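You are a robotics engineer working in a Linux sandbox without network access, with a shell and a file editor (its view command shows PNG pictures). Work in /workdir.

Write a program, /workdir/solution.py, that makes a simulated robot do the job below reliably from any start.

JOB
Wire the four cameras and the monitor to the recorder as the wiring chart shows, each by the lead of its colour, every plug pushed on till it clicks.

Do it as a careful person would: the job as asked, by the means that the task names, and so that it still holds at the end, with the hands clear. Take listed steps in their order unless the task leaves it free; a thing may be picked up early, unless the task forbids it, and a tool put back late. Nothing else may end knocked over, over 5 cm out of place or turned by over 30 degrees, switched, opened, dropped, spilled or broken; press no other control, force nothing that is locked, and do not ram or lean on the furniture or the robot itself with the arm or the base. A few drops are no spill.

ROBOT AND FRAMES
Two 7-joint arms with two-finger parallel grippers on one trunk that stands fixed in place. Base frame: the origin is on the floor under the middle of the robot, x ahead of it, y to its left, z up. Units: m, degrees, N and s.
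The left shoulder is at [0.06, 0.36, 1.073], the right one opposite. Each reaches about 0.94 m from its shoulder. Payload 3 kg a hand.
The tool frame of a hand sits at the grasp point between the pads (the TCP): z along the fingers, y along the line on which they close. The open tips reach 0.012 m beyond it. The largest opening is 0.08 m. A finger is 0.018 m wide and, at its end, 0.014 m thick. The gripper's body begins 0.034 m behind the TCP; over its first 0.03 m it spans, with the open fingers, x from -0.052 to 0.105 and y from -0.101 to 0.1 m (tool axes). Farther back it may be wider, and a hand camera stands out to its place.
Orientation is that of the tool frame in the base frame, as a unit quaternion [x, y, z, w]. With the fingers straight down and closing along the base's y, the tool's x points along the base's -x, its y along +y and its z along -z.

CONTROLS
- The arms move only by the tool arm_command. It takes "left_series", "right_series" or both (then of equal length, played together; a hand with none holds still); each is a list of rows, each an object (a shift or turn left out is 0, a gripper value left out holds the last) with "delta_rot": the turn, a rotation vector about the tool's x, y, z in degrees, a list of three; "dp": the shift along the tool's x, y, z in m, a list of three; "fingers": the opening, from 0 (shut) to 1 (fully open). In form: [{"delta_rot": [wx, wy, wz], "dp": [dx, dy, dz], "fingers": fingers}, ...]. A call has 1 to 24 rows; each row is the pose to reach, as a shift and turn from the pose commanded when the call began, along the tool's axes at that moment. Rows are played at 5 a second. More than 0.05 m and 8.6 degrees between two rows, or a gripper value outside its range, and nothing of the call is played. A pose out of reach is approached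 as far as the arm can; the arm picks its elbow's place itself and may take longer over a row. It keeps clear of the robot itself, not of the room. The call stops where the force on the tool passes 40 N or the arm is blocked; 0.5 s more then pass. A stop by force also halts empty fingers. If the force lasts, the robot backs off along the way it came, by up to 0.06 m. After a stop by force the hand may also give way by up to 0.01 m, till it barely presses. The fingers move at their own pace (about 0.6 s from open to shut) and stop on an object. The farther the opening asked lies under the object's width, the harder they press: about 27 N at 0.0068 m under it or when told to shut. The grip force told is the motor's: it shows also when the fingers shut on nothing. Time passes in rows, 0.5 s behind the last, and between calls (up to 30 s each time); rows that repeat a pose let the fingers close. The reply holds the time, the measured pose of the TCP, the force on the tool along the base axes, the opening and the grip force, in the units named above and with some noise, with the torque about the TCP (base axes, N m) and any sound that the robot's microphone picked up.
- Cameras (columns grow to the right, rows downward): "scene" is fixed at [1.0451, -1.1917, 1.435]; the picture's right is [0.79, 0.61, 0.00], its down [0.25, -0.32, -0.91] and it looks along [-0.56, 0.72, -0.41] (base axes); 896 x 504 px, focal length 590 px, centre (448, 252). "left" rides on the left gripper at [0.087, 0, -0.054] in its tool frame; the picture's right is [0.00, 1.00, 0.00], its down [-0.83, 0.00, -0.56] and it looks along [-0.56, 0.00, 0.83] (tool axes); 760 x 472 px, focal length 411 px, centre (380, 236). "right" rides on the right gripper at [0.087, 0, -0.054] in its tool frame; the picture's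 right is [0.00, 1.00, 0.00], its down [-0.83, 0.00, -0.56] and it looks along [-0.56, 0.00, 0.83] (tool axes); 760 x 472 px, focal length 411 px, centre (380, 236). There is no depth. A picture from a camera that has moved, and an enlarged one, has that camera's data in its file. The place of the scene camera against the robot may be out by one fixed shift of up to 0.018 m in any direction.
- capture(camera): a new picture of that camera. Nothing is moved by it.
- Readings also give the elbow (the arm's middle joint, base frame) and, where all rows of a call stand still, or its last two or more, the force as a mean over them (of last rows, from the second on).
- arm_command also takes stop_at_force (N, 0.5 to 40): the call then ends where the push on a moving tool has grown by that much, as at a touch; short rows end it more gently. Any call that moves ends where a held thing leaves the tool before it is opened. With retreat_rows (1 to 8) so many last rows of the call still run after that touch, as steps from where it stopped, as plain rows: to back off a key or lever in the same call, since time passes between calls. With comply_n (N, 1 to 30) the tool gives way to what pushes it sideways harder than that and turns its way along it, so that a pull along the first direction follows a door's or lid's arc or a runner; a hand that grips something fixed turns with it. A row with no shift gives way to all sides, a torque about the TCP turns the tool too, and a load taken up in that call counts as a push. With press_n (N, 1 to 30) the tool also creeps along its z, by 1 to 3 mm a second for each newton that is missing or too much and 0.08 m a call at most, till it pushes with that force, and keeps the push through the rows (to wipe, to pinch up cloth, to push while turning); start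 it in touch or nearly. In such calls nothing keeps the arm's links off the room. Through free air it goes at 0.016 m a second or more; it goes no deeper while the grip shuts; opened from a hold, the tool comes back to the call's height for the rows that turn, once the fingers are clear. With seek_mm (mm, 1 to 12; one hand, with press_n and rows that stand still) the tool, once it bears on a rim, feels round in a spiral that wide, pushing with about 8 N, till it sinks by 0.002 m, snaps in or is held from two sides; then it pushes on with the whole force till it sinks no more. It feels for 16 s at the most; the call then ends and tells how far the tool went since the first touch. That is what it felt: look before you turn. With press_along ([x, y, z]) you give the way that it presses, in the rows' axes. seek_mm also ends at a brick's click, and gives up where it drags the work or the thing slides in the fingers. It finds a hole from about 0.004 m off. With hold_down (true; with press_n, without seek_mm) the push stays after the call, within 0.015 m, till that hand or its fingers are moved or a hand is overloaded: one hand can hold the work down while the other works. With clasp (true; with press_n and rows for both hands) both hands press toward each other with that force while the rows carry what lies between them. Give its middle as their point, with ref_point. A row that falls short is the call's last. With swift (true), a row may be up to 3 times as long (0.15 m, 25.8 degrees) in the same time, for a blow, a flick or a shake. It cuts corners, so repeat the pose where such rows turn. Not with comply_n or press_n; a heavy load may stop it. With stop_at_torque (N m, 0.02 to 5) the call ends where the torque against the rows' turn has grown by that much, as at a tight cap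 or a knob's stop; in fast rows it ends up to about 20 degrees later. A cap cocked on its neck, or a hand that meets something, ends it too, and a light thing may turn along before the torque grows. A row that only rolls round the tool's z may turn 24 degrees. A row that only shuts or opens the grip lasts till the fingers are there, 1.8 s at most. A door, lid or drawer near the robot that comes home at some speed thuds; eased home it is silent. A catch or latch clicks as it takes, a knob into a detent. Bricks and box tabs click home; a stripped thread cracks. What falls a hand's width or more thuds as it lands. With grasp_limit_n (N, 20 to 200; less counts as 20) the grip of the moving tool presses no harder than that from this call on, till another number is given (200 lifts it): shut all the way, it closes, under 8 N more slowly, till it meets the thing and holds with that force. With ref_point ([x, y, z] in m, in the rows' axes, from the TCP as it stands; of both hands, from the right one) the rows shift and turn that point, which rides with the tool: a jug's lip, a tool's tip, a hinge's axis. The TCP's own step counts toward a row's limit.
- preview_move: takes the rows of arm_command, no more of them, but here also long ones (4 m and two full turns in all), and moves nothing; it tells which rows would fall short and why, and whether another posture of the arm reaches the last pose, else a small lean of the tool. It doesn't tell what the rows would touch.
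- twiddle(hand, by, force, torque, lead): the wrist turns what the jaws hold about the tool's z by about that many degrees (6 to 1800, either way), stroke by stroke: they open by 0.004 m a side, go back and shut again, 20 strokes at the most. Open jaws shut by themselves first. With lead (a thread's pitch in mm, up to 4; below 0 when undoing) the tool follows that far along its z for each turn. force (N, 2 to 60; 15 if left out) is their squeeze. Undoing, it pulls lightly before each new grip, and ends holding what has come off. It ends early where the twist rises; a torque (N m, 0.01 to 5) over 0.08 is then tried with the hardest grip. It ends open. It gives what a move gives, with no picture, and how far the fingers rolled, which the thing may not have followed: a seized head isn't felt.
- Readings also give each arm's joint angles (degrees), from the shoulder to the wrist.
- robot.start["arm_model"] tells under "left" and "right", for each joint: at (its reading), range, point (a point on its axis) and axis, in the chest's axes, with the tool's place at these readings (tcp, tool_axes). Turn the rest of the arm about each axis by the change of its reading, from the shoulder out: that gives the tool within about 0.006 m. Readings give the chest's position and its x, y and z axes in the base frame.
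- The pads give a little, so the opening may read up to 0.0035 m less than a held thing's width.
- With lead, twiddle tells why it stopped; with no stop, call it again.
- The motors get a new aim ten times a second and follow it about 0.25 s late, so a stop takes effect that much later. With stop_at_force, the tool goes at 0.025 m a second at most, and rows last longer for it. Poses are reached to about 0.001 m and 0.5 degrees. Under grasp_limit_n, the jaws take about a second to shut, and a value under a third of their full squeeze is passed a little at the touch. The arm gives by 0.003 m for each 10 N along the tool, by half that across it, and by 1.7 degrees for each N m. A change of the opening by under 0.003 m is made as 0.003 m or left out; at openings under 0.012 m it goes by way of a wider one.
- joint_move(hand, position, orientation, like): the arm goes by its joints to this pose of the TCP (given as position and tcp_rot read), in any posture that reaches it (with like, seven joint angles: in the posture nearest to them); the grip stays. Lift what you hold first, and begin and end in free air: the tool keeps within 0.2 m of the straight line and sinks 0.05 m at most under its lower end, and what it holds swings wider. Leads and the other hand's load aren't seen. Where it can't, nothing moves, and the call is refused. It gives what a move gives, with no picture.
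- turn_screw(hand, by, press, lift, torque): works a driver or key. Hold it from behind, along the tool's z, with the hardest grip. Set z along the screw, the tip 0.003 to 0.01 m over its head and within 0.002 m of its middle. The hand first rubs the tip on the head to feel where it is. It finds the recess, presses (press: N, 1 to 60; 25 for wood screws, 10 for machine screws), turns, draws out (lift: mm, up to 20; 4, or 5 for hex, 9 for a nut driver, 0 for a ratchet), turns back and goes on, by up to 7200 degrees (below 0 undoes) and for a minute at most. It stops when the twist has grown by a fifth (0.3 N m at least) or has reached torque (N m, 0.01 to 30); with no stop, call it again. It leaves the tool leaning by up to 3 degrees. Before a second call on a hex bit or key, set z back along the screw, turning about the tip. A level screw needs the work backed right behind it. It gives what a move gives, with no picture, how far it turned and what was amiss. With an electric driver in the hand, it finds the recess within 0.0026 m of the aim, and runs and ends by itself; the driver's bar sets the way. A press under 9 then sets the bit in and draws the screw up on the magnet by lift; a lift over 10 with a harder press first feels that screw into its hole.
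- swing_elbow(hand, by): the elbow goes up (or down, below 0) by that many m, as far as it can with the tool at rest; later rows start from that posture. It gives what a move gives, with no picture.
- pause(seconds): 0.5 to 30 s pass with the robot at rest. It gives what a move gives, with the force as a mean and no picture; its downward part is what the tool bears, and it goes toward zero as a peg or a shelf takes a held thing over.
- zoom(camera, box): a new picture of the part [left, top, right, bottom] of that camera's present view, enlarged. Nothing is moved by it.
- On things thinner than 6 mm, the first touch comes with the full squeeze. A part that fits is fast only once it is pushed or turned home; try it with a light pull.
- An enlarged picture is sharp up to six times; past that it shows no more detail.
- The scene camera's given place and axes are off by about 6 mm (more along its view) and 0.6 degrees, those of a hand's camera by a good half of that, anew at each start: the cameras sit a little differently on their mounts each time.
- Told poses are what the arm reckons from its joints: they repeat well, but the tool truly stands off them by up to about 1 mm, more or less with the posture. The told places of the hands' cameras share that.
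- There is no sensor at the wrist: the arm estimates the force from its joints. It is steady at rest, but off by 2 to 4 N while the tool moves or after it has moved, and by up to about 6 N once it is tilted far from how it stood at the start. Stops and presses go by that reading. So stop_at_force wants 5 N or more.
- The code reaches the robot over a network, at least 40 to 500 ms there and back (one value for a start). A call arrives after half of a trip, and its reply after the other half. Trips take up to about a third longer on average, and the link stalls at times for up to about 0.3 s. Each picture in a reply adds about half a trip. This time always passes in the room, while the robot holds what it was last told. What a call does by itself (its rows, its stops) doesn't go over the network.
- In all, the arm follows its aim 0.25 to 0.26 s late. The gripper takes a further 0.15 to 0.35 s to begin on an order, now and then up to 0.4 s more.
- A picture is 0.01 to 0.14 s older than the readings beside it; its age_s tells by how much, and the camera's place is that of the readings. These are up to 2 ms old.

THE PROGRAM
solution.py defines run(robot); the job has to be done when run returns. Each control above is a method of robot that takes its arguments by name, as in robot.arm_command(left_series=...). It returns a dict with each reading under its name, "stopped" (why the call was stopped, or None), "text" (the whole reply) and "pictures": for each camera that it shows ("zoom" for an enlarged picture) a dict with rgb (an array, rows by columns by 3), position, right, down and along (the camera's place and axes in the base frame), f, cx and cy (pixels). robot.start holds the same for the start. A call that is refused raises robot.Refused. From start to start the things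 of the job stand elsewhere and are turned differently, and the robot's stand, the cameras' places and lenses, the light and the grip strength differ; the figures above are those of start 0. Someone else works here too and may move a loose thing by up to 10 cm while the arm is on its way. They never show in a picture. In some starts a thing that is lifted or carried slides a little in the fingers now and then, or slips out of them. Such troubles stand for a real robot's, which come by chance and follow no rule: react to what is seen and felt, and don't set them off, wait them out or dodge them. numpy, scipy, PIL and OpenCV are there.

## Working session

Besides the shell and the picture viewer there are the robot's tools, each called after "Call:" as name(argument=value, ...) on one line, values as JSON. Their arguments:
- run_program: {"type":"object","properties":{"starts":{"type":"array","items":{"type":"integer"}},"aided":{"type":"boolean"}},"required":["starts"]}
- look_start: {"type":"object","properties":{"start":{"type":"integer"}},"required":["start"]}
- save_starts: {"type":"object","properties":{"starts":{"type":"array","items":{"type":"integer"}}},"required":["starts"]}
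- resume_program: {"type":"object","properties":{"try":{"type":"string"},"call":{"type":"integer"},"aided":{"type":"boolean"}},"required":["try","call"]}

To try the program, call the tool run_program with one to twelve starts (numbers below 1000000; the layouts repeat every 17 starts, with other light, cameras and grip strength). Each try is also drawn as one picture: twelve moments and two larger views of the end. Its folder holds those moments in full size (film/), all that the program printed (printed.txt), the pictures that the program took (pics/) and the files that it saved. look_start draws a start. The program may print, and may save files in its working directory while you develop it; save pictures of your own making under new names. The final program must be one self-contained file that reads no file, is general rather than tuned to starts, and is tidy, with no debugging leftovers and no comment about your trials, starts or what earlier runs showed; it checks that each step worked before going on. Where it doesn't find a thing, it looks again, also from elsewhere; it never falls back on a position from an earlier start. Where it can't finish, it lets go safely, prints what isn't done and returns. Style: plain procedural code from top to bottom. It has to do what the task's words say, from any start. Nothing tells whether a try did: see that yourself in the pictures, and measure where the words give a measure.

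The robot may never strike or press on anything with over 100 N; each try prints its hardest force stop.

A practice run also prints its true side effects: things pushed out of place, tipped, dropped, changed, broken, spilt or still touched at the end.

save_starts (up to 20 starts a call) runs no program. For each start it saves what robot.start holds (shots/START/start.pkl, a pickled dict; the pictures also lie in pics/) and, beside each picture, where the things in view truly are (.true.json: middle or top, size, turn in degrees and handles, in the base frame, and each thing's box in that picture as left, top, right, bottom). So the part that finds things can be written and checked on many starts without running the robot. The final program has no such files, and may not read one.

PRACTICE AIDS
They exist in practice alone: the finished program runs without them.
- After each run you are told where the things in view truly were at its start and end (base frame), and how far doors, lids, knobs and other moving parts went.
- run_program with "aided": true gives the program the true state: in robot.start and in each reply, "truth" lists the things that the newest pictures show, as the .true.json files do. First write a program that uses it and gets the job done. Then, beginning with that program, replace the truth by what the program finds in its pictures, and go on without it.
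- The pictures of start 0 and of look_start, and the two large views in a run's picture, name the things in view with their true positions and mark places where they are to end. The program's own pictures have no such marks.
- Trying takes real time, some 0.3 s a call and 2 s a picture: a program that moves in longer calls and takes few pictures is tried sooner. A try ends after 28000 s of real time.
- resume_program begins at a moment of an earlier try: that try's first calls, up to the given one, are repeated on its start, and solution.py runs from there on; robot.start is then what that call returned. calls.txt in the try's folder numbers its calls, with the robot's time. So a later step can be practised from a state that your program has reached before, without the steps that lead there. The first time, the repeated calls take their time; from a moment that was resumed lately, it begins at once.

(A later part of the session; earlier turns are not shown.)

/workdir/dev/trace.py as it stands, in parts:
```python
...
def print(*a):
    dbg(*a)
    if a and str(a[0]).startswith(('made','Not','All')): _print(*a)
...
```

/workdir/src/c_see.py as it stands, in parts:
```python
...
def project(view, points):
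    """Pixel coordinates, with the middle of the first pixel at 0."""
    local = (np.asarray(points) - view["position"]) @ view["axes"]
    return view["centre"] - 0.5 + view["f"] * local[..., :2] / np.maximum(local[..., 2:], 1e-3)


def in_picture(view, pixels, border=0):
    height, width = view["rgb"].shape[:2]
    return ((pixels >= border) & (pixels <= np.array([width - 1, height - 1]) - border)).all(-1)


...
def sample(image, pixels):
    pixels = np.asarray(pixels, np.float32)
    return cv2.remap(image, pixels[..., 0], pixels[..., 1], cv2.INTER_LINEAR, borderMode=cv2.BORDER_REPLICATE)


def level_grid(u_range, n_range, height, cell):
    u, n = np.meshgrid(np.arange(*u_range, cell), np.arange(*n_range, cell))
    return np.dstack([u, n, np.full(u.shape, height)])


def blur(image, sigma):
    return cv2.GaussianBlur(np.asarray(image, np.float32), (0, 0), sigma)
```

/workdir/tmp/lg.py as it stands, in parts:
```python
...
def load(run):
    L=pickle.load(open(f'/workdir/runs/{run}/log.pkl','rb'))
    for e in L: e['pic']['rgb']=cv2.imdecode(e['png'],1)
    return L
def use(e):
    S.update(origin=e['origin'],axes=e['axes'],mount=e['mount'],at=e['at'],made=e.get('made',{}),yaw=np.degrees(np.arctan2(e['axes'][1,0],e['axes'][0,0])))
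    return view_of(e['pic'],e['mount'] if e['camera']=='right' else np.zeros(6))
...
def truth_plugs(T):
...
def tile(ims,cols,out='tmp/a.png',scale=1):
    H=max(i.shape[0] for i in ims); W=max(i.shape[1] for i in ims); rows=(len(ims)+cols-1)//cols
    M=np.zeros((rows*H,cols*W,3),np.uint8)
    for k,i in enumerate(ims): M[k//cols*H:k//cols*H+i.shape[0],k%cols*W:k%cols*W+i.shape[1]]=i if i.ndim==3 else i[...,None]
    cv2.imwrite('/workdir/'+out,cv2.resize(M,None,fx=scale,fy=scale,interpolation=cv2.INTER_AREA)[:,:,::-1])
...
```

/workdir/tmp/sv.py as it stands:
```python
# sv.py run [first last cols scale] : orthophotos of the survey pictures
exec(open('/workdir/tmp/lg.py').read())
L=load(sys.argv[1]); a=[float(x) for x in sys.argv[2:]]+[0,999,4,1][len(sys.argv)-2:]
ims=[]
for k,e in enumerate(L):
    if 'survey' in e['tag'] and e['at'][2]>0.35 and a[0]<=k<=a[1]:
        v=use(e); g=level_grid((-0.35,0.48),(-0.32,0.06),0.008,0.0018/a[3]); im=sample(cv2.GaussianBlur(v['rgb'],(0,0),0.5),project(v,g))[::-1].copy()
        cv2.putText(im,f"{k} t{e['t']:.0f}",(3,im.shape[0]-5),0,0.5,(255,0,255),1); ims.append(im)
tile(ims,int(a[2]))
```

View /workdir/tmp/a.png

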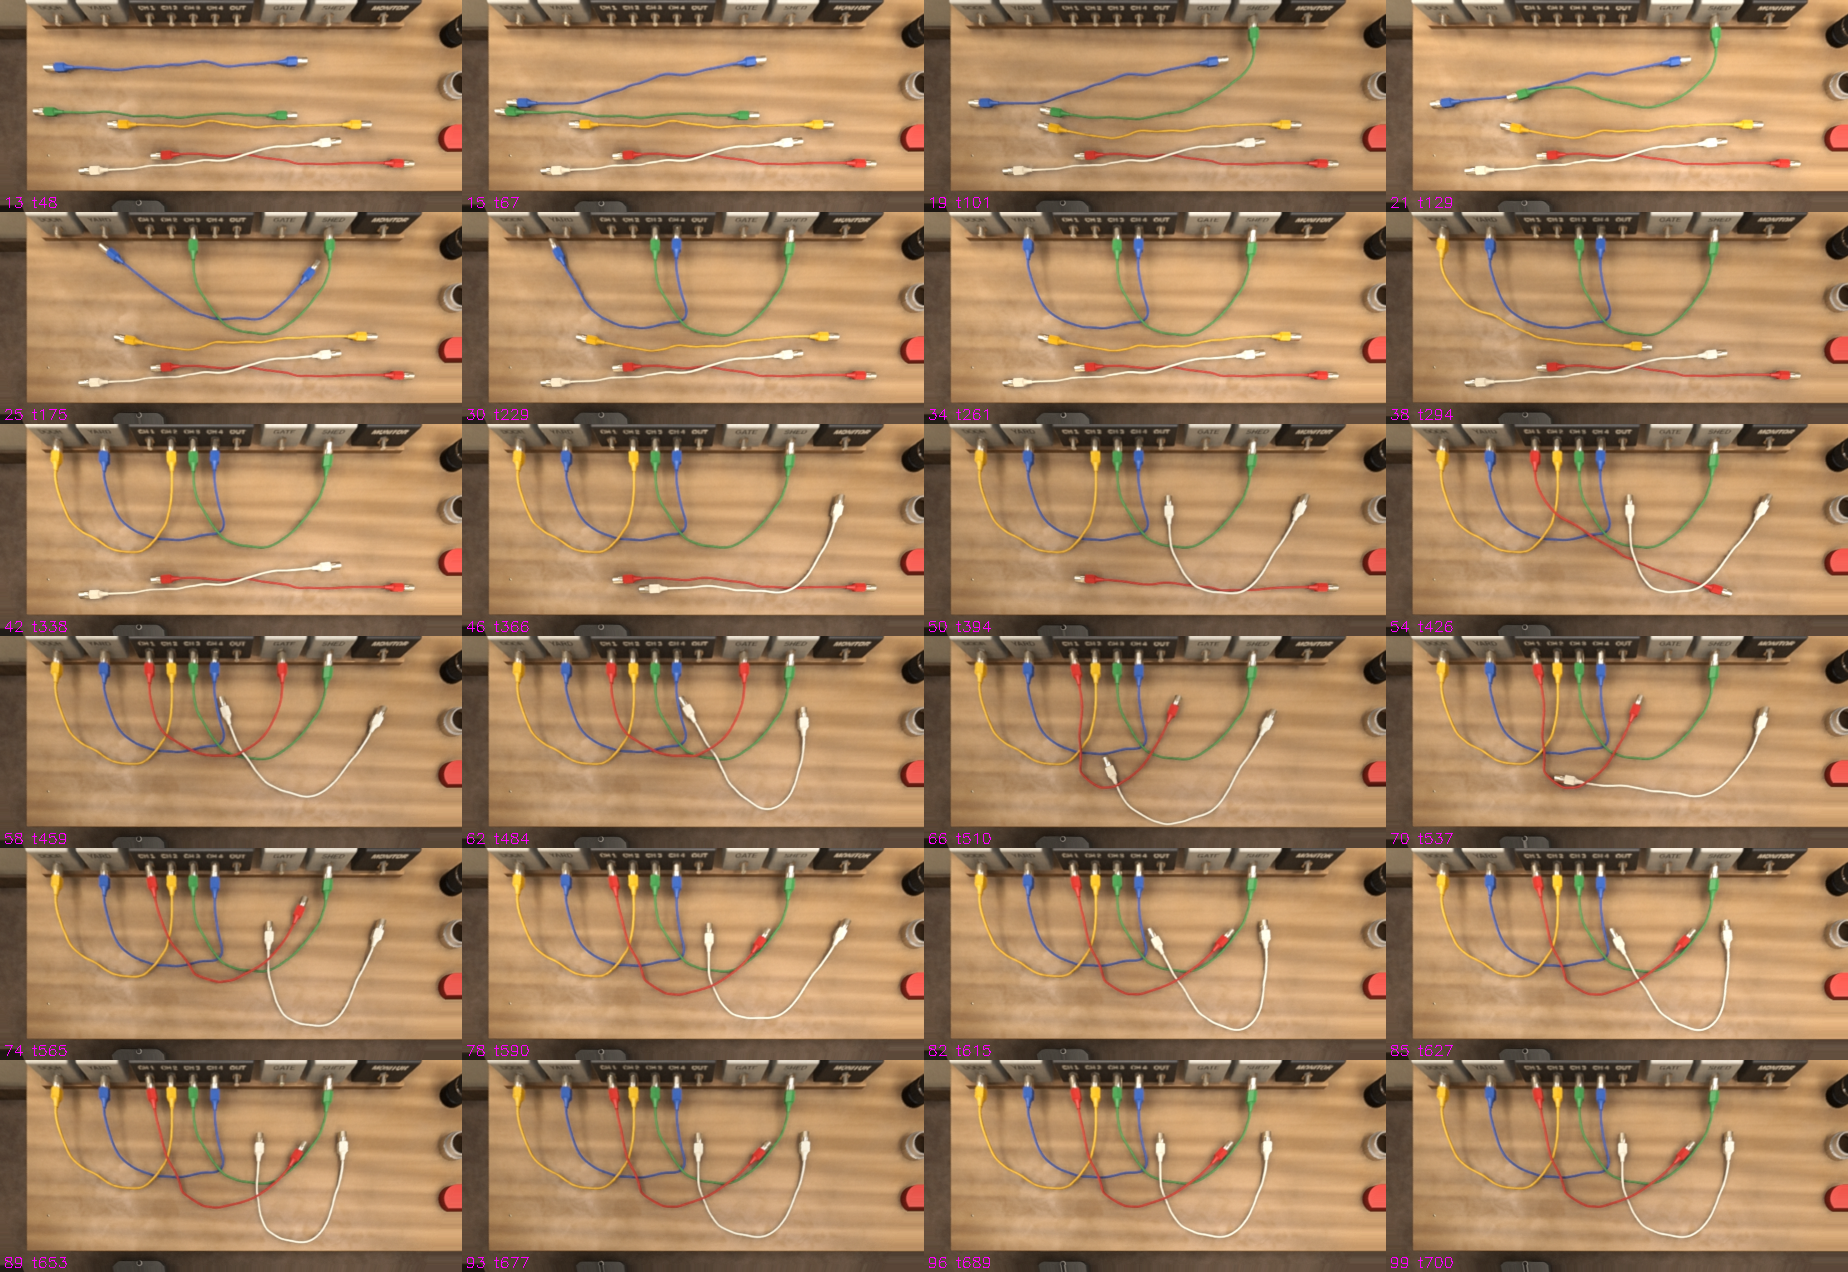

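```bash
cd /workdir && grep -n "pop" runs/007_start2[34]/dbg.txt | cut -c1-330; grep -n "pop" runs/007_start2[34]/calls.txt | cut -c1-250 | head; head -c 1500 runs/007_start23/calls.txt; sed -n 131,160p <(grep -v '^adjust' runs/007_start23/dbg.txt) | cut -c1-230
cat > tmp/t13.py <<'E'
exec(open('/workdir/tmp/lg.py').read())
for run in ('007_start23','007_start24'):
    L=load(run)
    for k,e in enumerate(L):
        if 'survey' in e['tag'] and e['at'][2]>0.35:
            v=use(e)
            T=[(c,p,a,t) for c,p,a,t in truth_plugs(e['truth']) if p[2]>0.02 and p[1]>-0.05]
            print(k,' '.join(f"{c[0]}({p[0]*1000:.0f},{p[1]*1000:.1f},{p[2]*1000:.1f},{t})" for c,p,a,t in sorted(T,key=lambda x:x[1][0])))
E
python tmp/t13.py
```

```text
runs/007_start23/dbg.txt:165:    mv t=504.4 ok=False goal[-0.0060 -0.1800 0.0188 90.0 10.0 0.0] meas[-0.0092 -0.1852 0.0184 90.0 9.5 0.3] F=[0.1, 1.4, 4.2] w=0.0158 heard: pop [23.3, 40.7, 16.0, 116.5, -30.6, 16.6, 18.6]
runs/007_start24/dbg.txt:137:    mv t=394.5 ok=True goal[-0.2300 -0.0686 0.0504 90.0 10.3 0.0] meas[-0.2299 -0.0693 0.0506 90.4 10.4 0.1] F=[-0.6, 0.8, 1.9] w=0.0138 heard: pop 
1 2.8 s arm_command
2 7.8 s arm_command
3 7.9 s capture
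4 11.6 s arm_command
5 13.2 s arm_command
6 13.3 s capture
7 16.1 s arm_command
8 16.1 s capture
9 19.8 s arm_command
10 21.4 s arm_command
11 21.4 s capture
12 24.5 s arm_command
13 24.6 s capture
14 28.7 s arm_command
15 30.4 s arm_command
16 30.5 s capture
17 32.4 s arm_command
18 32.5 s capture
19 34.5 s arm_command
20 34.6 s capture
21 36.3 s arm_command
22 36.3 s capture
23 38.0 s arm_command
24 38.0 s capture
25 40.1 s arm_command
26 40.1 s capture
27 42.2 s arm_command
28 42.3 s capture
29 44.2 s arm_command
30 44.3 s capture
31 45.3 s arm_command
32 47.9 s arm_command
33 47.9 s capture
34 54.2 s arm_command
35 54.3 s capture
36 56.1 s arm_command
37 57.4 s arm_command
38 58.4 s arm_command
39 59.8 s arm_command
40 61.6 s arm_command
41 62.9 s arm_command
42 63.9 s arm_command
43 66.7 s arm_command
44 66.8 s capture
45 73.9 s arm_command
46 74.0 s capture
47 76.3 s arm_command
48 76.4 s capture
49 77.8 s arm_command
50 78.8 s arm_command
51 80.2 s arm_command
52 81.3 s arm_command
53 82.5 s arm_command
54 86.4 s arm_command
55 86.5 s capture
56 88.0 s arm_command
57 89.0 s arm_command
58 94.7 s arm_command
59 96.1 s arm_command
60 97.3 s arm_command
61 98.2 s arm_command
62 101.2 s arm_command
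63 101.2 s capture
64 111.3 s arm_command
65 112.5 s arm_command
66 112.6 s capture
67 115.7 s arm_command
68 117.1 s arm_command
69 118.1 s arm_command
70 119.4 s arm_command
71 121.0 s arm_command
72 122.4 s arm_command
7    mv t=453.4 ok=False goal[0.1495 -0.0360 0.0424 90.3 7.3 0.0] meas[0.1499 -0.0169 0.0425 90.3 5.6 0.4] F=[-1.5, -1.5, 0.7] w=0.016 the right tool went since the first touch: [0.005, 0.0052, -0.0005] | heard: snap | stopped in r
push_on t=456 cpu=0.2 pic57: True
survey t=459 cpu=1.2 pic58: 
      w(0.055,-0.074,108|0.9); w(0.329,-0.091,61|0.8)
choose_step t=459 cpu=0.1 pic58: =========== 6.9 white[0.3289 -0.0906 0.0080] hd61 p0 s0.99 m0.79 ('MONITOR', np.float64(60.94674890132751))
look_closely t=464 cpu=0.5 pic59: white[0.3281 -0.0914 0.0080] hd63 p0 s1.00 m0.84
    fit2 white[0.3285 -0.0908 0.0069] hd62 p0 s1.00 m0.82
    mv t=469.7 ok=True goal[0.3261 -0.0953 0.0159 62.4 21.0 0.0] meas[0.3265 -0.0949 0.0162 62.4 20.9 0.1] F=[0.1, -1.5, 0.8] w=0.0269  
    mv t=470.9 ok=True goal[0.3261 -0.0953 0.0159 62.4 21.0 0.0] meas[0.3266 -0.0950 0.0157 62.4 20.9 0.1] F=[-0.1, -1.0, 0.3] w=0.0162  
grasp t=472 cpu=0.7 pic60: [-0.0019 -0.0000 0.0092] tilt 21.0 yaw -0.0
see_held_plug t=474 cpu=0.1 pic61: None m-0.09 truth inhand [-0.0014 0.0002 0.0082] tilt 90 (hand tilt 21.0)
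push_on t=474 cpu=0.1 pic61: False
    mv t=478.0 ok=True goal[0.2612 -0.1000 0.0169 90.0 21.0 0.0] meas[0.2611 -0.0990 0.0166 90.2 20.8 0.1] F=[0.3, 1.8, -0.9] w=0.0162  
put_down t=480 cpu=0.0 pic61: done
survey t=484 cpu=1.5 pic62: 
      w(0.264,-0.094,91|0.8); w(0.056,-0.072,121|0.9)
choose_step t=484 cpu=0.2 pic62: =========== 8.3 white[0.0558 -0.0724 0.0080] hd121 p0 s1.00 m0.87 ('OUT', np.float64(120.63943934361976))
look_closely t=489 cpu=0.5 pic63: white[0.0550 -0.0719 0.0080] hd121 p0 s1.00 m0.81
    fit2 white[0.0550 -0.0717 0.0065] hd121 p1 s1.00 m0.81
    mv t=495.3 ok=True goal[0.0569 -0.0749 0.0178 121.0 10.0 0.0] meas[0.0571 -0.0748 0.0186 120.8 10.2 -0.4] F=[0.0, 1.1, 1.0] w=0.0269  
    mv t=496.5 ok=True goal[0.0569 -0.0749 0.0178 121.0 10.0 0.0] meas[0.0572 -0.0751 0.0182 120.8 10.3 -0.3] F=[-1.1, 0.2, 0.2] w=0.0158  
grasp t=498 cpu=0.7 pic64: [-0.0020 0.0000 0.0103] tilt 10.0 yaw 0.0
see_held_plug t=500 cpu=0.2 pic65: None m-0.04 truth inhand [-0.0000 0.0002 0.0116] tilt 90 (hand tilt 10.3)
push_on t=500 cpu=0.2 pic65: False
    mv t=502.8 ok=False goal[-0.0060 -0.1800 0.0338 90.0 10.0 0.0] meas[-0.0035 -0.1747 0.0367 89.9 10.8 -0.1] F=[15.3, 8.3, 1.2] w=0.0158  [22.5, 39.1, 16.8, 116.0, -30.1, 17.5, 17.9]
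    mv t=504.4 ok=False goal[-0.0060 -0.1800 0.0188 90.0 10.0 0.0] meas[-0.0092 -0.1852 0.0184 90.0 9.5 0.3] F=[0.1, 1.4, 4.2] w=0.0158 heard: pop [23.3, 40.7, 16.0, 116.5, -30.6, 16.6, 18.6]
put_down t=507 cpu=0.0 pic65: done
survey t=510 cpu=2.0 pic66: 
      w(0.268,-0.096,61|0.8); w(-0.016,-0.180,114|0.8)
choose_step t=510 cpu=0.7 pic66: =========== 9.7 white[0.2678 -0.0962 0.0080] hd61 p0 s1.00 m0.83 ('MONITOR', np.float64(61.41929449935212))
13 
15 
19 g(230,-15.7,34.7,87)
21 g(230,-15.7,34.7,87)
25 g(-0,-15.6,33.7,89) g(230,-15.7,34.7,87)
30 g(-0,-15.6,33.7,89) b(36,-15.6,36.7,82) g(229,-16.4,27.7,105)
34 b(-150,-15.6,34.7,87) g(-0,-15.6,33.7,90) b(36,-15.6,36.7,83) g(229,-16.4,27.7,105)
38 y(-231,-15.6,35.7,84) b(-150,-15.6,34.7,87) g(-0,-15.6,33.7,90) b(36,-15.6,36.7,83) g(229,-16.4,27.7,105)
42 y(-231,-15.6,35.7,85) b(-150,-15.6,34.7,88) y(-37,-15.6,34.7,89) g(-0,-15.6,33.7,90) b(36,-15.6,36.7,83) g(229,-16.4,27.7,105)
46 y(-231,-15.6,35.7,85) b(-150,-15.6,34.7,88) y(-37,-15.6,34.7,89) g(-0,-15.6,33.7,90) b(36,-15.6,36.7,83) g(229,-16.4,27.7,105)
50 y(-231,-15.6,35.7,85) b(-150,-15.6,34.7,88) y(-37,-15.6,34.7,89) g(-0,-15.6,33.7,90) b(36,-15.6,36.7,83) g(229,-16.4,27.7,104)
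54 y(-231,-15.6,35.7,85) b(-150,-15.6,34.7,88) r(-74,-15.6,34.7,87) y(-37,-15.6,34.7,89) g(-0,-15.6,33.7,90) b(36,-15.6,36.7,83) g(229,-16.4,28.7,104)
58 y(-231,-15.6,35.7,85) b(-150,-15.6,34.7,88) r(-74,-15.6,34.7,87) y(-37,-15.6,33.7,89) g(-0,-15.6,33.7,90) b(36,-15.6,36.7,83) r(150,-15.7,34.7,86) g(229,-16.4,28.7,104)
62 y(-231,-15.6,35.7,85) b(-150,-15.6,34.7,88) r(-74,-15.6,34.7,87) y(-37,-15.6,33.7,89) g(-0,-15.6,33.7,90) b(36,-15.6,36.7,83) r(150,-15.7,34.7,86) g(229,-16.4,28.7,104)
66 y(-231,-15.6,35.7,85) b(-150,-15.6,34.7,88) r(-70,-16.3,32.7,92) y(-37,-15.6,33.7,89) g(-0,-15.6,33.7,90) b(36,-15.6,30.7,98) g(229,-16.4,28.7,104)
70 y(-231,-15.6,35.7,85) b(-150,-15.6,34.7,88) r(-70,-16.3,32.7,92) y(-37,-15.6,33.7,89) g(-0,-15.6,33.7,90) b(36,-15.6,30.7,98) g(229,-16.4,28.7,104)
74 y(-231,-15.6,35.7,85) b(-150,-15.6,34.7,88) r(-70,-16.3,32.7,92) y(-37,-15.6,33.7,89) g(-0,-15.6,33.7,90) b(36,-15.6,30.7,98) g(229,-16.4,28.7,104)
78 y(-231,-15.6,35.7,85) b(-150,-15.6,34.7,88) r(-70,-16.3,32.7,92) y(-37,-15.6,33.7,89) g(-0,-15.6,33.7,90) b(36,-15.6,30.7,98) g(229,-16.4,28.7,104)
82 y(-231,-15.6,35.7,85) b(-150,-15.6,34.7,88) r(-70,-16.3,32.7,92) y(-37,-15.6,33.7,89) g(-0,-15.6,33.7,90) b(36,-15.6,30.7,98) g(229,-16.4,28.7,103)
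85 y(-231,-15.6,35.7,85) b(-150,-15.6,34.7,88) r(-70,-16.3,32.7,92) y(-37,-15.6,33.7,89) g(-0,-15.6,33.7,90) b(36,-15.6,30.7,98) g(229,-16.4,28.7,103)
89 y(-231,-15.6,35.7,85) b(-150,-15.6,34.7,88) r(-71,-17.0,32.7,92) y(-37,-15.6,33.7,89) g(-0,-15.6,33.7,90) b(36,-15.6,30.7,98) g(229,-16.4,28.7,103)
93 y(-231,-15.6,35.7,86) b(-150,-15.6,34.7,88) r(-71,-17.0,32.7,92) y(-37,-15.6,33.7,89) g(-0,-15.6,33.7,90) b(36,-15.6,30.7,97) g(229,-17.1,28.7,103)
96 y(-231,-15.6,35.7,86) b(-150,-15.6,34.7,88) r(-71,-17.0,32.7,92) y(-37,-15.6,33.7,89) g(-0,-15.6,33.7,90) b(36,-15.6,30.7,97) g(229,-17.1,28.7,103)
99 y(-231,-15.6,35.7,86) b(-150,-15.6,34.7,88) r(-71,-17.0,32.7,92) y(-37,-15.6,33.7,89) g(-0,-15.6,33.7,90) b(36,-15.6,30.7,97) g(229,-17.1,28.7,103)
9 
13 g(230,-14.7,36.1,85)
17 g(-1,-14.9,35.1,88) g(230,-14.7,36.1,86)
19 g(-1,-14.9,35.1,88) g(230,-14.7,36.1,86)
23 b(-150,-14.9,34.1,90) g(-1,-14.9,35.1,88) g(230,-14.7,36.1,86)
25 b(-150,-14.9,34.1,90) g(-1,-14.9,35.1,88) g(230,-14.7,36.1,86)
30 b(-150,-14.9,34.1,90) g(-1,-14.9,34.1,89) b(38,-14.8,35.1,86) g(224,-16.2,35.1,87)
34 b(-150,-14.9,34.1,90) g(-1,-14.9,34.1,89) b(38,-14.8,35.1,86) g(224,-16.2,35.1,87)
40 b(-150,-14.9,34.1,90) g(-1,-14.9,34.1,89) b(38,-14.8,35.1,86) g(226,-16.2,35.1,88)
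46 b(-150,-14.9,34.1,90) r(-74,-14.9,35.1,88) g(-1,-14.9,34.1,89) b(37,-14.1,35.1,87) g(226,-16.2,35.1,88)
50 b(-150,-14.9,34.1,90) r(-74,-14.9,35.1,88) g(-1,-14.9,34.1,89) b(37,-14.1,35.1,87) r(150,-14.1,35.1,88) g(226,-16.2,35.1,88)
54 b(-150,-14.9,34.1,90) r(-74,-14.9,35.1,88) g(-1,-14.9,34.1,89) b(37,-14.1,35.1,87) r(150,-14.1,35.1,88) g(226,-16.2,35.1,88)
58 y(-231,-15.0,36.1,83) b(-150,-14.9,34.1,90) r(-74,-14.9,35.1,88) g(-2,-14.9,34.1,90) r(150,-14.1,35.1,88) g(226,-16.2,35.1,88)
62 y(-231,-15.0,36.1,84) b(-150,-14.9,34.1,90) r(-74,-14.9,35.1,89) y(-37,-14.9,36.1,86) g(-1,-14.9,34.1,91) r(149,-14.8,35.1,88) g(226,-16.2,35.1,89)
```

```bash
cd /workdir && python tmp/sv.py 007_start24 0 999 4 1 && grep -v '^adjust' runs/007_start24/dbg.txt | sed -n 108,135p | cut -c1-230
```

```text
      y(-0.052,-0.175,198|0.9); y(0.361,-0.165,-2|0.9); w(0.343,-0.101,48|0.8); w(0.086,-0.040,83|0.6)
choose_step t=350 cpu=0.2 pic50: =========== 6.2 white[0.3426 -0.1014 0.0080] hd48 p0 s0.99 m0.76 ('MONITOR', np.float64(48.388860382671396))
look_closely t=356 cpu=0.4 pic51: white[0.3414 -0.1013 0.0080] hd50 p-0 s1.00 m0.79
    fit2 white[0.3417 -0.1008 0.0065] hd50 p-1 s1.00 m0.78
    mv t=361.7 ok=True goal[0.3385 -0.1046 0.0159 49.8 21.0 0.0] meas[0.3389 -0.1044 0.0156 49.7 21.3 0.1] F=[-0.4, 1.4, 1.5] w=0.0273  
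    mv t=362.9 ok=True goal[0.3385 -0.1046 0.0159 49.8 21.0 0.0] meas[0.3389 -0.1044 0.0155 49.7 21.3 0.1] F=[-0.3, 1.3, 1.4] w=0.0161  
grasp t=364 cpu=0.6 pic52: [-0.0019 0.0000 0.0092] tilt 21.0 yaw -0.0
see_held_plug t=367 cpu=0.1 pic53: None m-0.65 truth inhand [-0.0010 0.0002 0.0084] tilt 90 (hand tilt 21.5)
push_on t=367 cpu=0.1 pic53: False
    mv t=369.9 ok=True goal[0.2804 -0.1000 0.0169 90.0 21.0 0.0] meas[0.2802 -0.0997 0.0165 90.0 21.1 -0.1] F=[0.4, 1.7, 1.3] w=0.0161  
put_down t=372 cpu=0.0 pic53: done
survey t=376 cpu=1.2 pic54: 
      y(-0.053,-0.175,199|0.9); y(0.360,-0.165,-2|0.9); w(0.282,-0.094,88|0.7); w(0.084,-0.038,99|0.6)
choose_step t=376 cpu=0.2 pic54: =========== 6.4 yellow[-0.0526 -0.1747 0.0080] hd199 p-0 s1.00 m0.94 ('DOOR', np.float64(198.51742753510644))
look_closely t=382 cpu=0.4 pic55: yellow[-0.0523 -0.1740 0.0080] hd199 p0 s1.00 m0.89
    fit2 yellow[-0.0525 -0.1742 0.0065] hd199 p0 s1.00 m0.89
    mv t=387.8 ok=True goal[-0.0490 -0.1730 0.0178 198.8 10.0 0.0] meas[-0.0492 -0.1724 0.0178 198.7 10.2 -0.2] F=[0.6, 0.9, 2.1] w=0.027  
    mv t=389.1 ok=False goal[-0.0490 -0.1730 0.0178 198.8 10.0 0.0] meas[-0.0502 -0.1698 0.0249 198.9 10.3 -0.6] F=[0.0, 3.4, 14.0] w=0.0138  [-9.1, 49.7, 43.2, 112.8, -37.9, 39.9, -97.7]
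    mv t=390.3 ok=False goal[-0.0502 -0.1698 0.0749 198.9 10.3 -0.6] meas[-0.0494 -0.1726 0.0677 198.7 10.1 -0.2] F=[0.1, 1.8, 0.6] w=0.0138  [-12.3, 44.6, 47.3, 115.1, -34.5, 43.2, -98.7]
grasp t=390 cpu=0.7 pic56: [-0.0005 0.0000 0.0172] tilt 10.3 yaw -0.0
    mv t=394.5 ok=True goal[-0.2300 -0.0686 0.0504 90.0 10.3 0.0] meas[-0.2299 -0.0693 0.0506 90.4 10.4 0.1] F=[-0.6, 0.8, 1.9] w=0.0138 heard: pop 
see_held_plug t=394 cpu=0.1 pic57: [-0.0022 0.0002 0.0199] tilt 10.8 yaw 1.8 m0.44 truth inhand [-0.0011 0.0004 0.0170] tilt 86 (hand tilt 10.4)
    mv t=403.9 ok=False goal[-0.2300 -0.0379 0.0527 88.2 10.8 0.0] meas[-0.2300 -0.0168 0.0535 88.4 7.4 -0.9] F=[-1.4, 1.9, -1.4] w=0.0138 the right tool went since the first touch: [0.0063, 0.0061, 0.0012] | heard: snap | stopped
push_on t=406 cpu=0.2 pic57: True
survey t=410 cpu=2.1 pic58: 
      y(0.112,-0.183,346|0.7); w(0.176,-0.126,39|0.8); w(0.040,-0.036,31|0.8)
choose_step t=410 cpu=1.0 pic58: =========== -4.4 yellow[0.1116 -0.1834 0.0080] hd346 p0 s0.87 m0.68 ('CH 2', np.float64(-14.325658866968041))
look_closely t=418 cpu=0.5 pic59: yellow[0.1110 -0.1831 0.0080] hd345 p0 s0.92 m0.65
```

View /workdir/tmp/a.png

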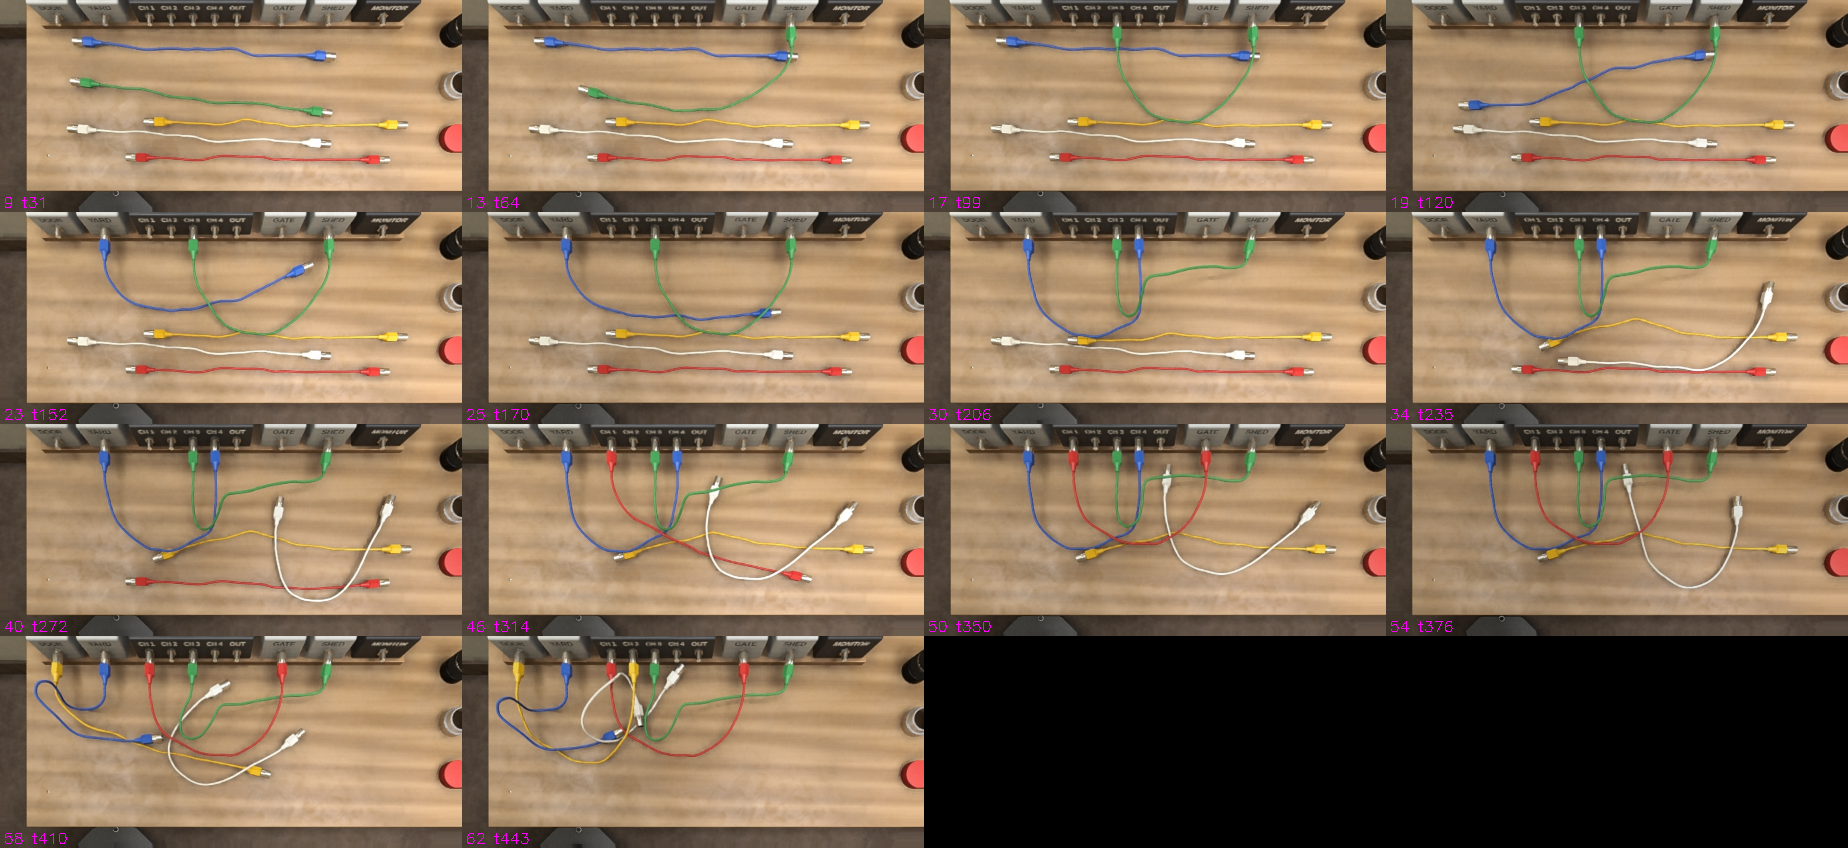

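```bash
cd /workdir && cat > tmp/t14.py <<'E'
exec(open('/workdir/tmp/lg.py').read())
ims=[]
for run in sys.argv[1:]:
    L=load(run)
    for k,e in enumerate(L):
        if 'see_held' in e['tag']:
            im=e['pic']['rgb'][170:370,300:460]
            im=cv2.resize(im,None,fx=1.5,fy=1.5,interpolation=cv2.INTER_CUBIC)
            cv2.putText(im,f"{run[-2:]}:{k}",(3,12),0,0.45,(255,0,255),1); ims.append(im)
print(len(ims))
tile(ims[:24],8)
E
python tmp/t14.py 007_start24 007_start23
```

```text
30
```

View /workdir/tmp/a.png

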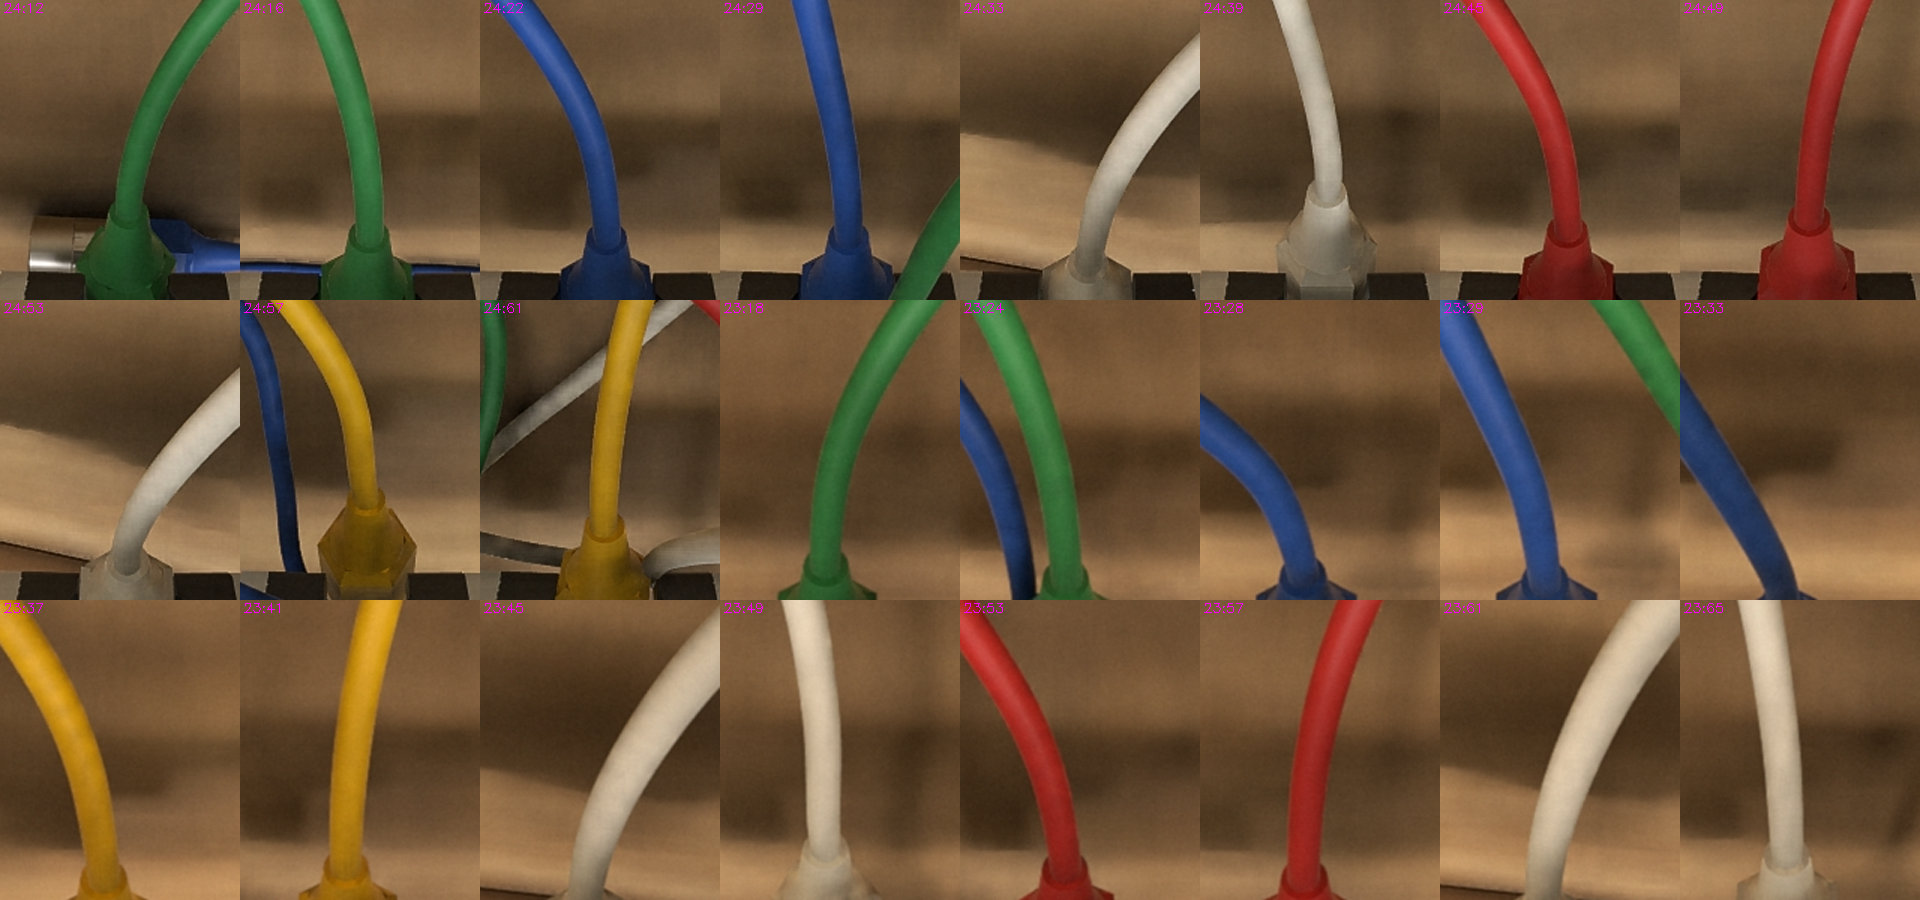

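```bash
cd /workdir && cat > tmp/t14.py <<'E'
exec(open('/workdir/tmp/lg.py').read())
ims=[]
for run in sys.argv[1:]:
    L=load(run)
    for k,e in enumerate(L):
        if 'see_held' in e['tag']:
            v=use(e); pr=e['fits'][-1][0]; c=project(v,pr['centre']).astype(int)
            im=cv2.copyMakeBorder(e['pic']['rgb'],0,100,0,0,0)[c[1]-75:c[1]+75,c[0]-60:c[0]+60]
            im=cv2.resize(im,None,fx=2,fy=2,interpolation=cv2.INTER_CUBIC)
            cv2.putText(im,f"{run[-2:]}:{k}",(3,12),0,0.45,(255,0,255),1); ims.append(im)
print(len(ims), e['pic']['f'], e['pic']['rgb'].shape)
tile(ims[:24],8)
E
python tmp/t14.py 007_start24 007_start23
```

```text
30 410.6 (472, 760, 3)
```

View /workdir/tmp/a.png

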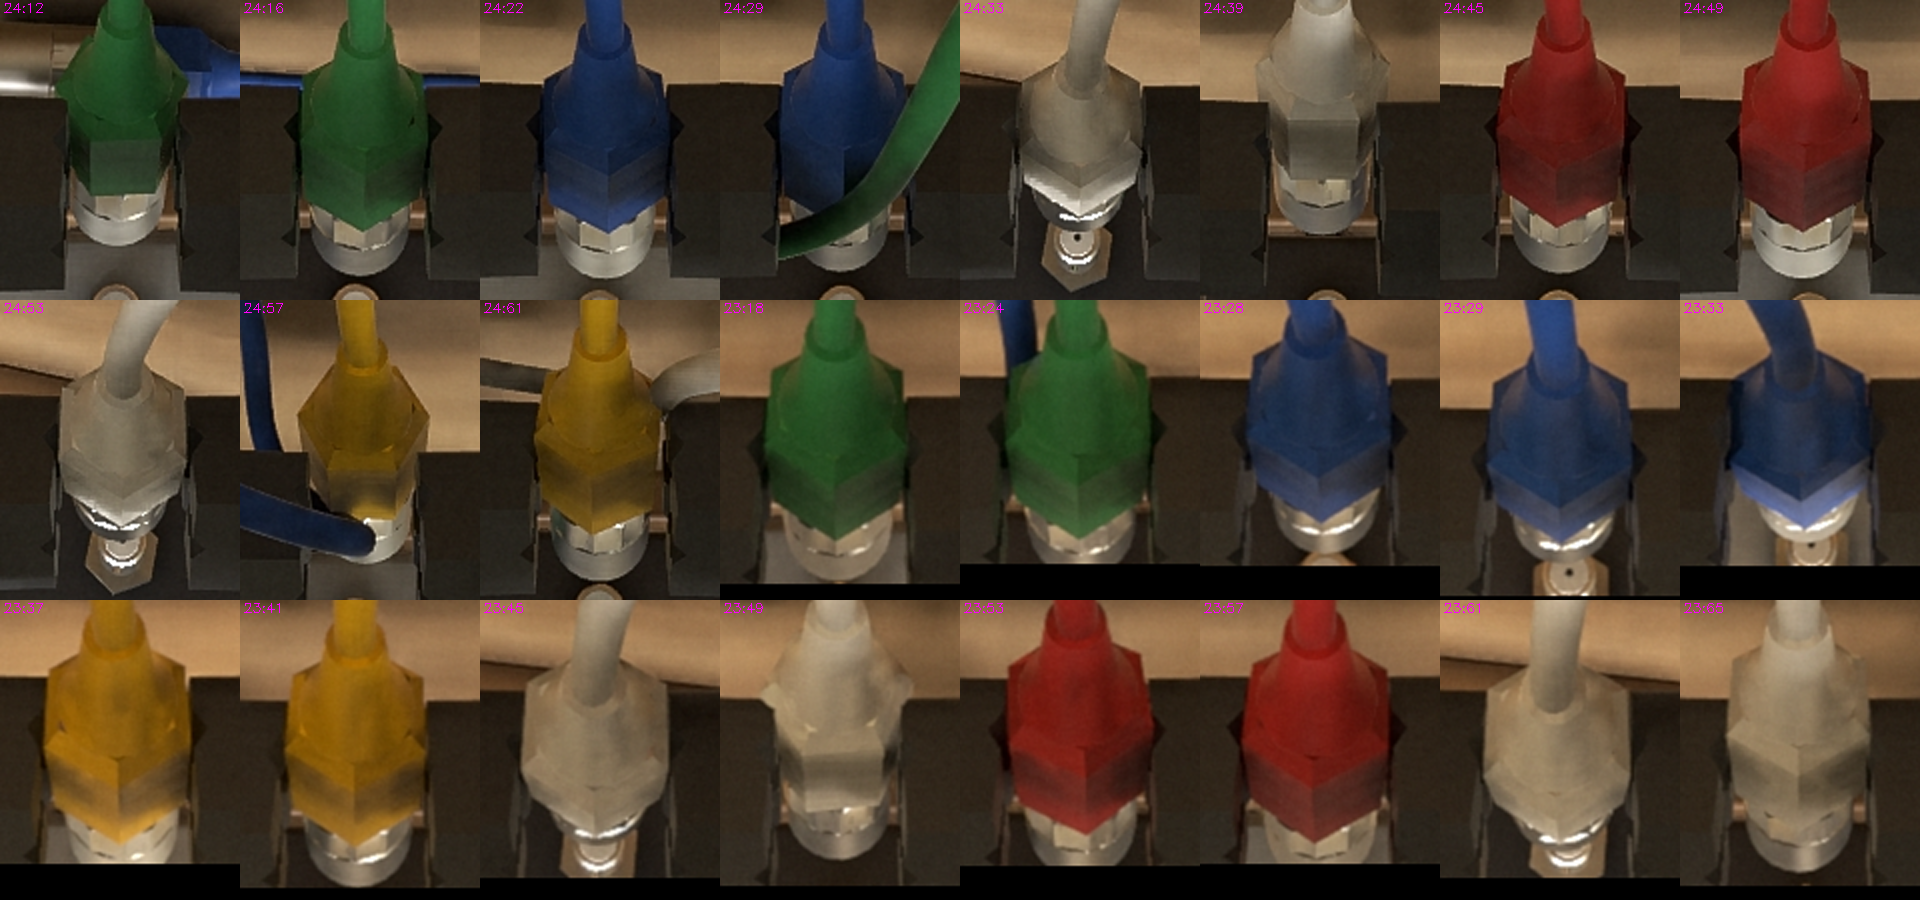

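```bash
cd /workdir && cat > tmp/t15.py <<'E'
exec(open('/workdir/tmp/lg.py').read())
ims=[]
for run in sys.argv[1:]:
    L=load(run)
    for k,e in enumerate(L):
        if 'see_held' in e['tag'] and e['fits'][-1][0]['colour']=='white' and len(ims)<24:
            v=use(e); pr=e['fits'][-1][0]; c=project(v,pr['centre']).astype(int)
            log=np.log(blur(v['rgb'],0.6)+8)
            spots = project(v, level_grid((-0.3, 0.42), (-0.27, -0.01), 0.0, 0.004))
            tones = sample(log, spots)[in_picture(v, spots)]
            wood = np.median(tones[tones[:, 0] >= np.percentile(tones[:, 0], 30)], 0)
            a=log-wood
            crop=lambda im: cv2.resize(cv2.copyMakeBorder(im,0,100,0,0,0)[c[1]-90:c[1]+60,c[0]-60:c[0]+60],None,fx=2,fy=2)
            ims+= [crop(v['rgb']),crop(cv2.applyColorMap(np.clip((a[...,2]-a[...,0])*400+64,0,255).astype(np.uint8),cv2.COLORMAP_JET)[...,::-1].copy()),crop(cv2.applyColorMap(np.clip(a[...,1]*100+192,0,255).astype(np.uint8),cv2.COLORMAP_JET)[...,::-1].copy())]
            f=lambda dy,dx: np.round([a[c[1]+dy,c[0]+dx,2]-a[c[1]+dy,c[0]+dx,0],a[c[1]+dy,c[0]+dx,1]],2)
            print(run,k,np.round(np.exp(wood)-8),'plug',f(-20,0),f(10,0),'finger',f(20,50),'wood',f(-70,40))
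tile(ims,9,scale=0.85)
E
python tmp/t15.py 007_start24 007_start23
```

```text
007_start24 33 [165. 131.  93.] plug [ 0.26 -0.15] [ 0.25 -0.29] finger [ 0.17 -1.42] wood [-0.05 -0.29]
007_start24 39 [150. 121.  87.] plug [ 0.27 -0.15] [ 0.25 -0.29] finger [ 0.07 -1.25] wood [-0.08 -0.75]
007_start24 53 [166. 133.  93.] plug [ 0.28 -0.13] [ 0.24 -0.13] finger [ 0.13 -1.4 ] wood [-0.03 -0.33]
007_start23 45 [155. 117.  77.] plug [ 0.22 -0.04] [ 0.26 -0.01] finger [ 0.16 -1.24] wood [-0.   -0.06]
007_start23 49 [159. 121.  83.] plug [0.22 0.02] [ 0.19 -0.35] finger [ 0.12 -1.01] wood [-0.07 -0.43]
007_start23 61 [168. 126.  84.] plug [ 0.23 -0.22] [ 0.26 -0.01] finger [ 0.2  -1.16] wood [-0.01 -0.02]
007_start23 65 [146. 108.  73.] plug [0.26 0.14] [ 0.18 -0.02] finger [ 0.12 -0.98] wood [-0.03 -0.21]
007_start23 69 [156. 118.  78.] plug [ 0.23 -0.04] [ 0.27 -0.03] finger [ 0.19 -1.2 ] wood [-0.   -0.01]
```

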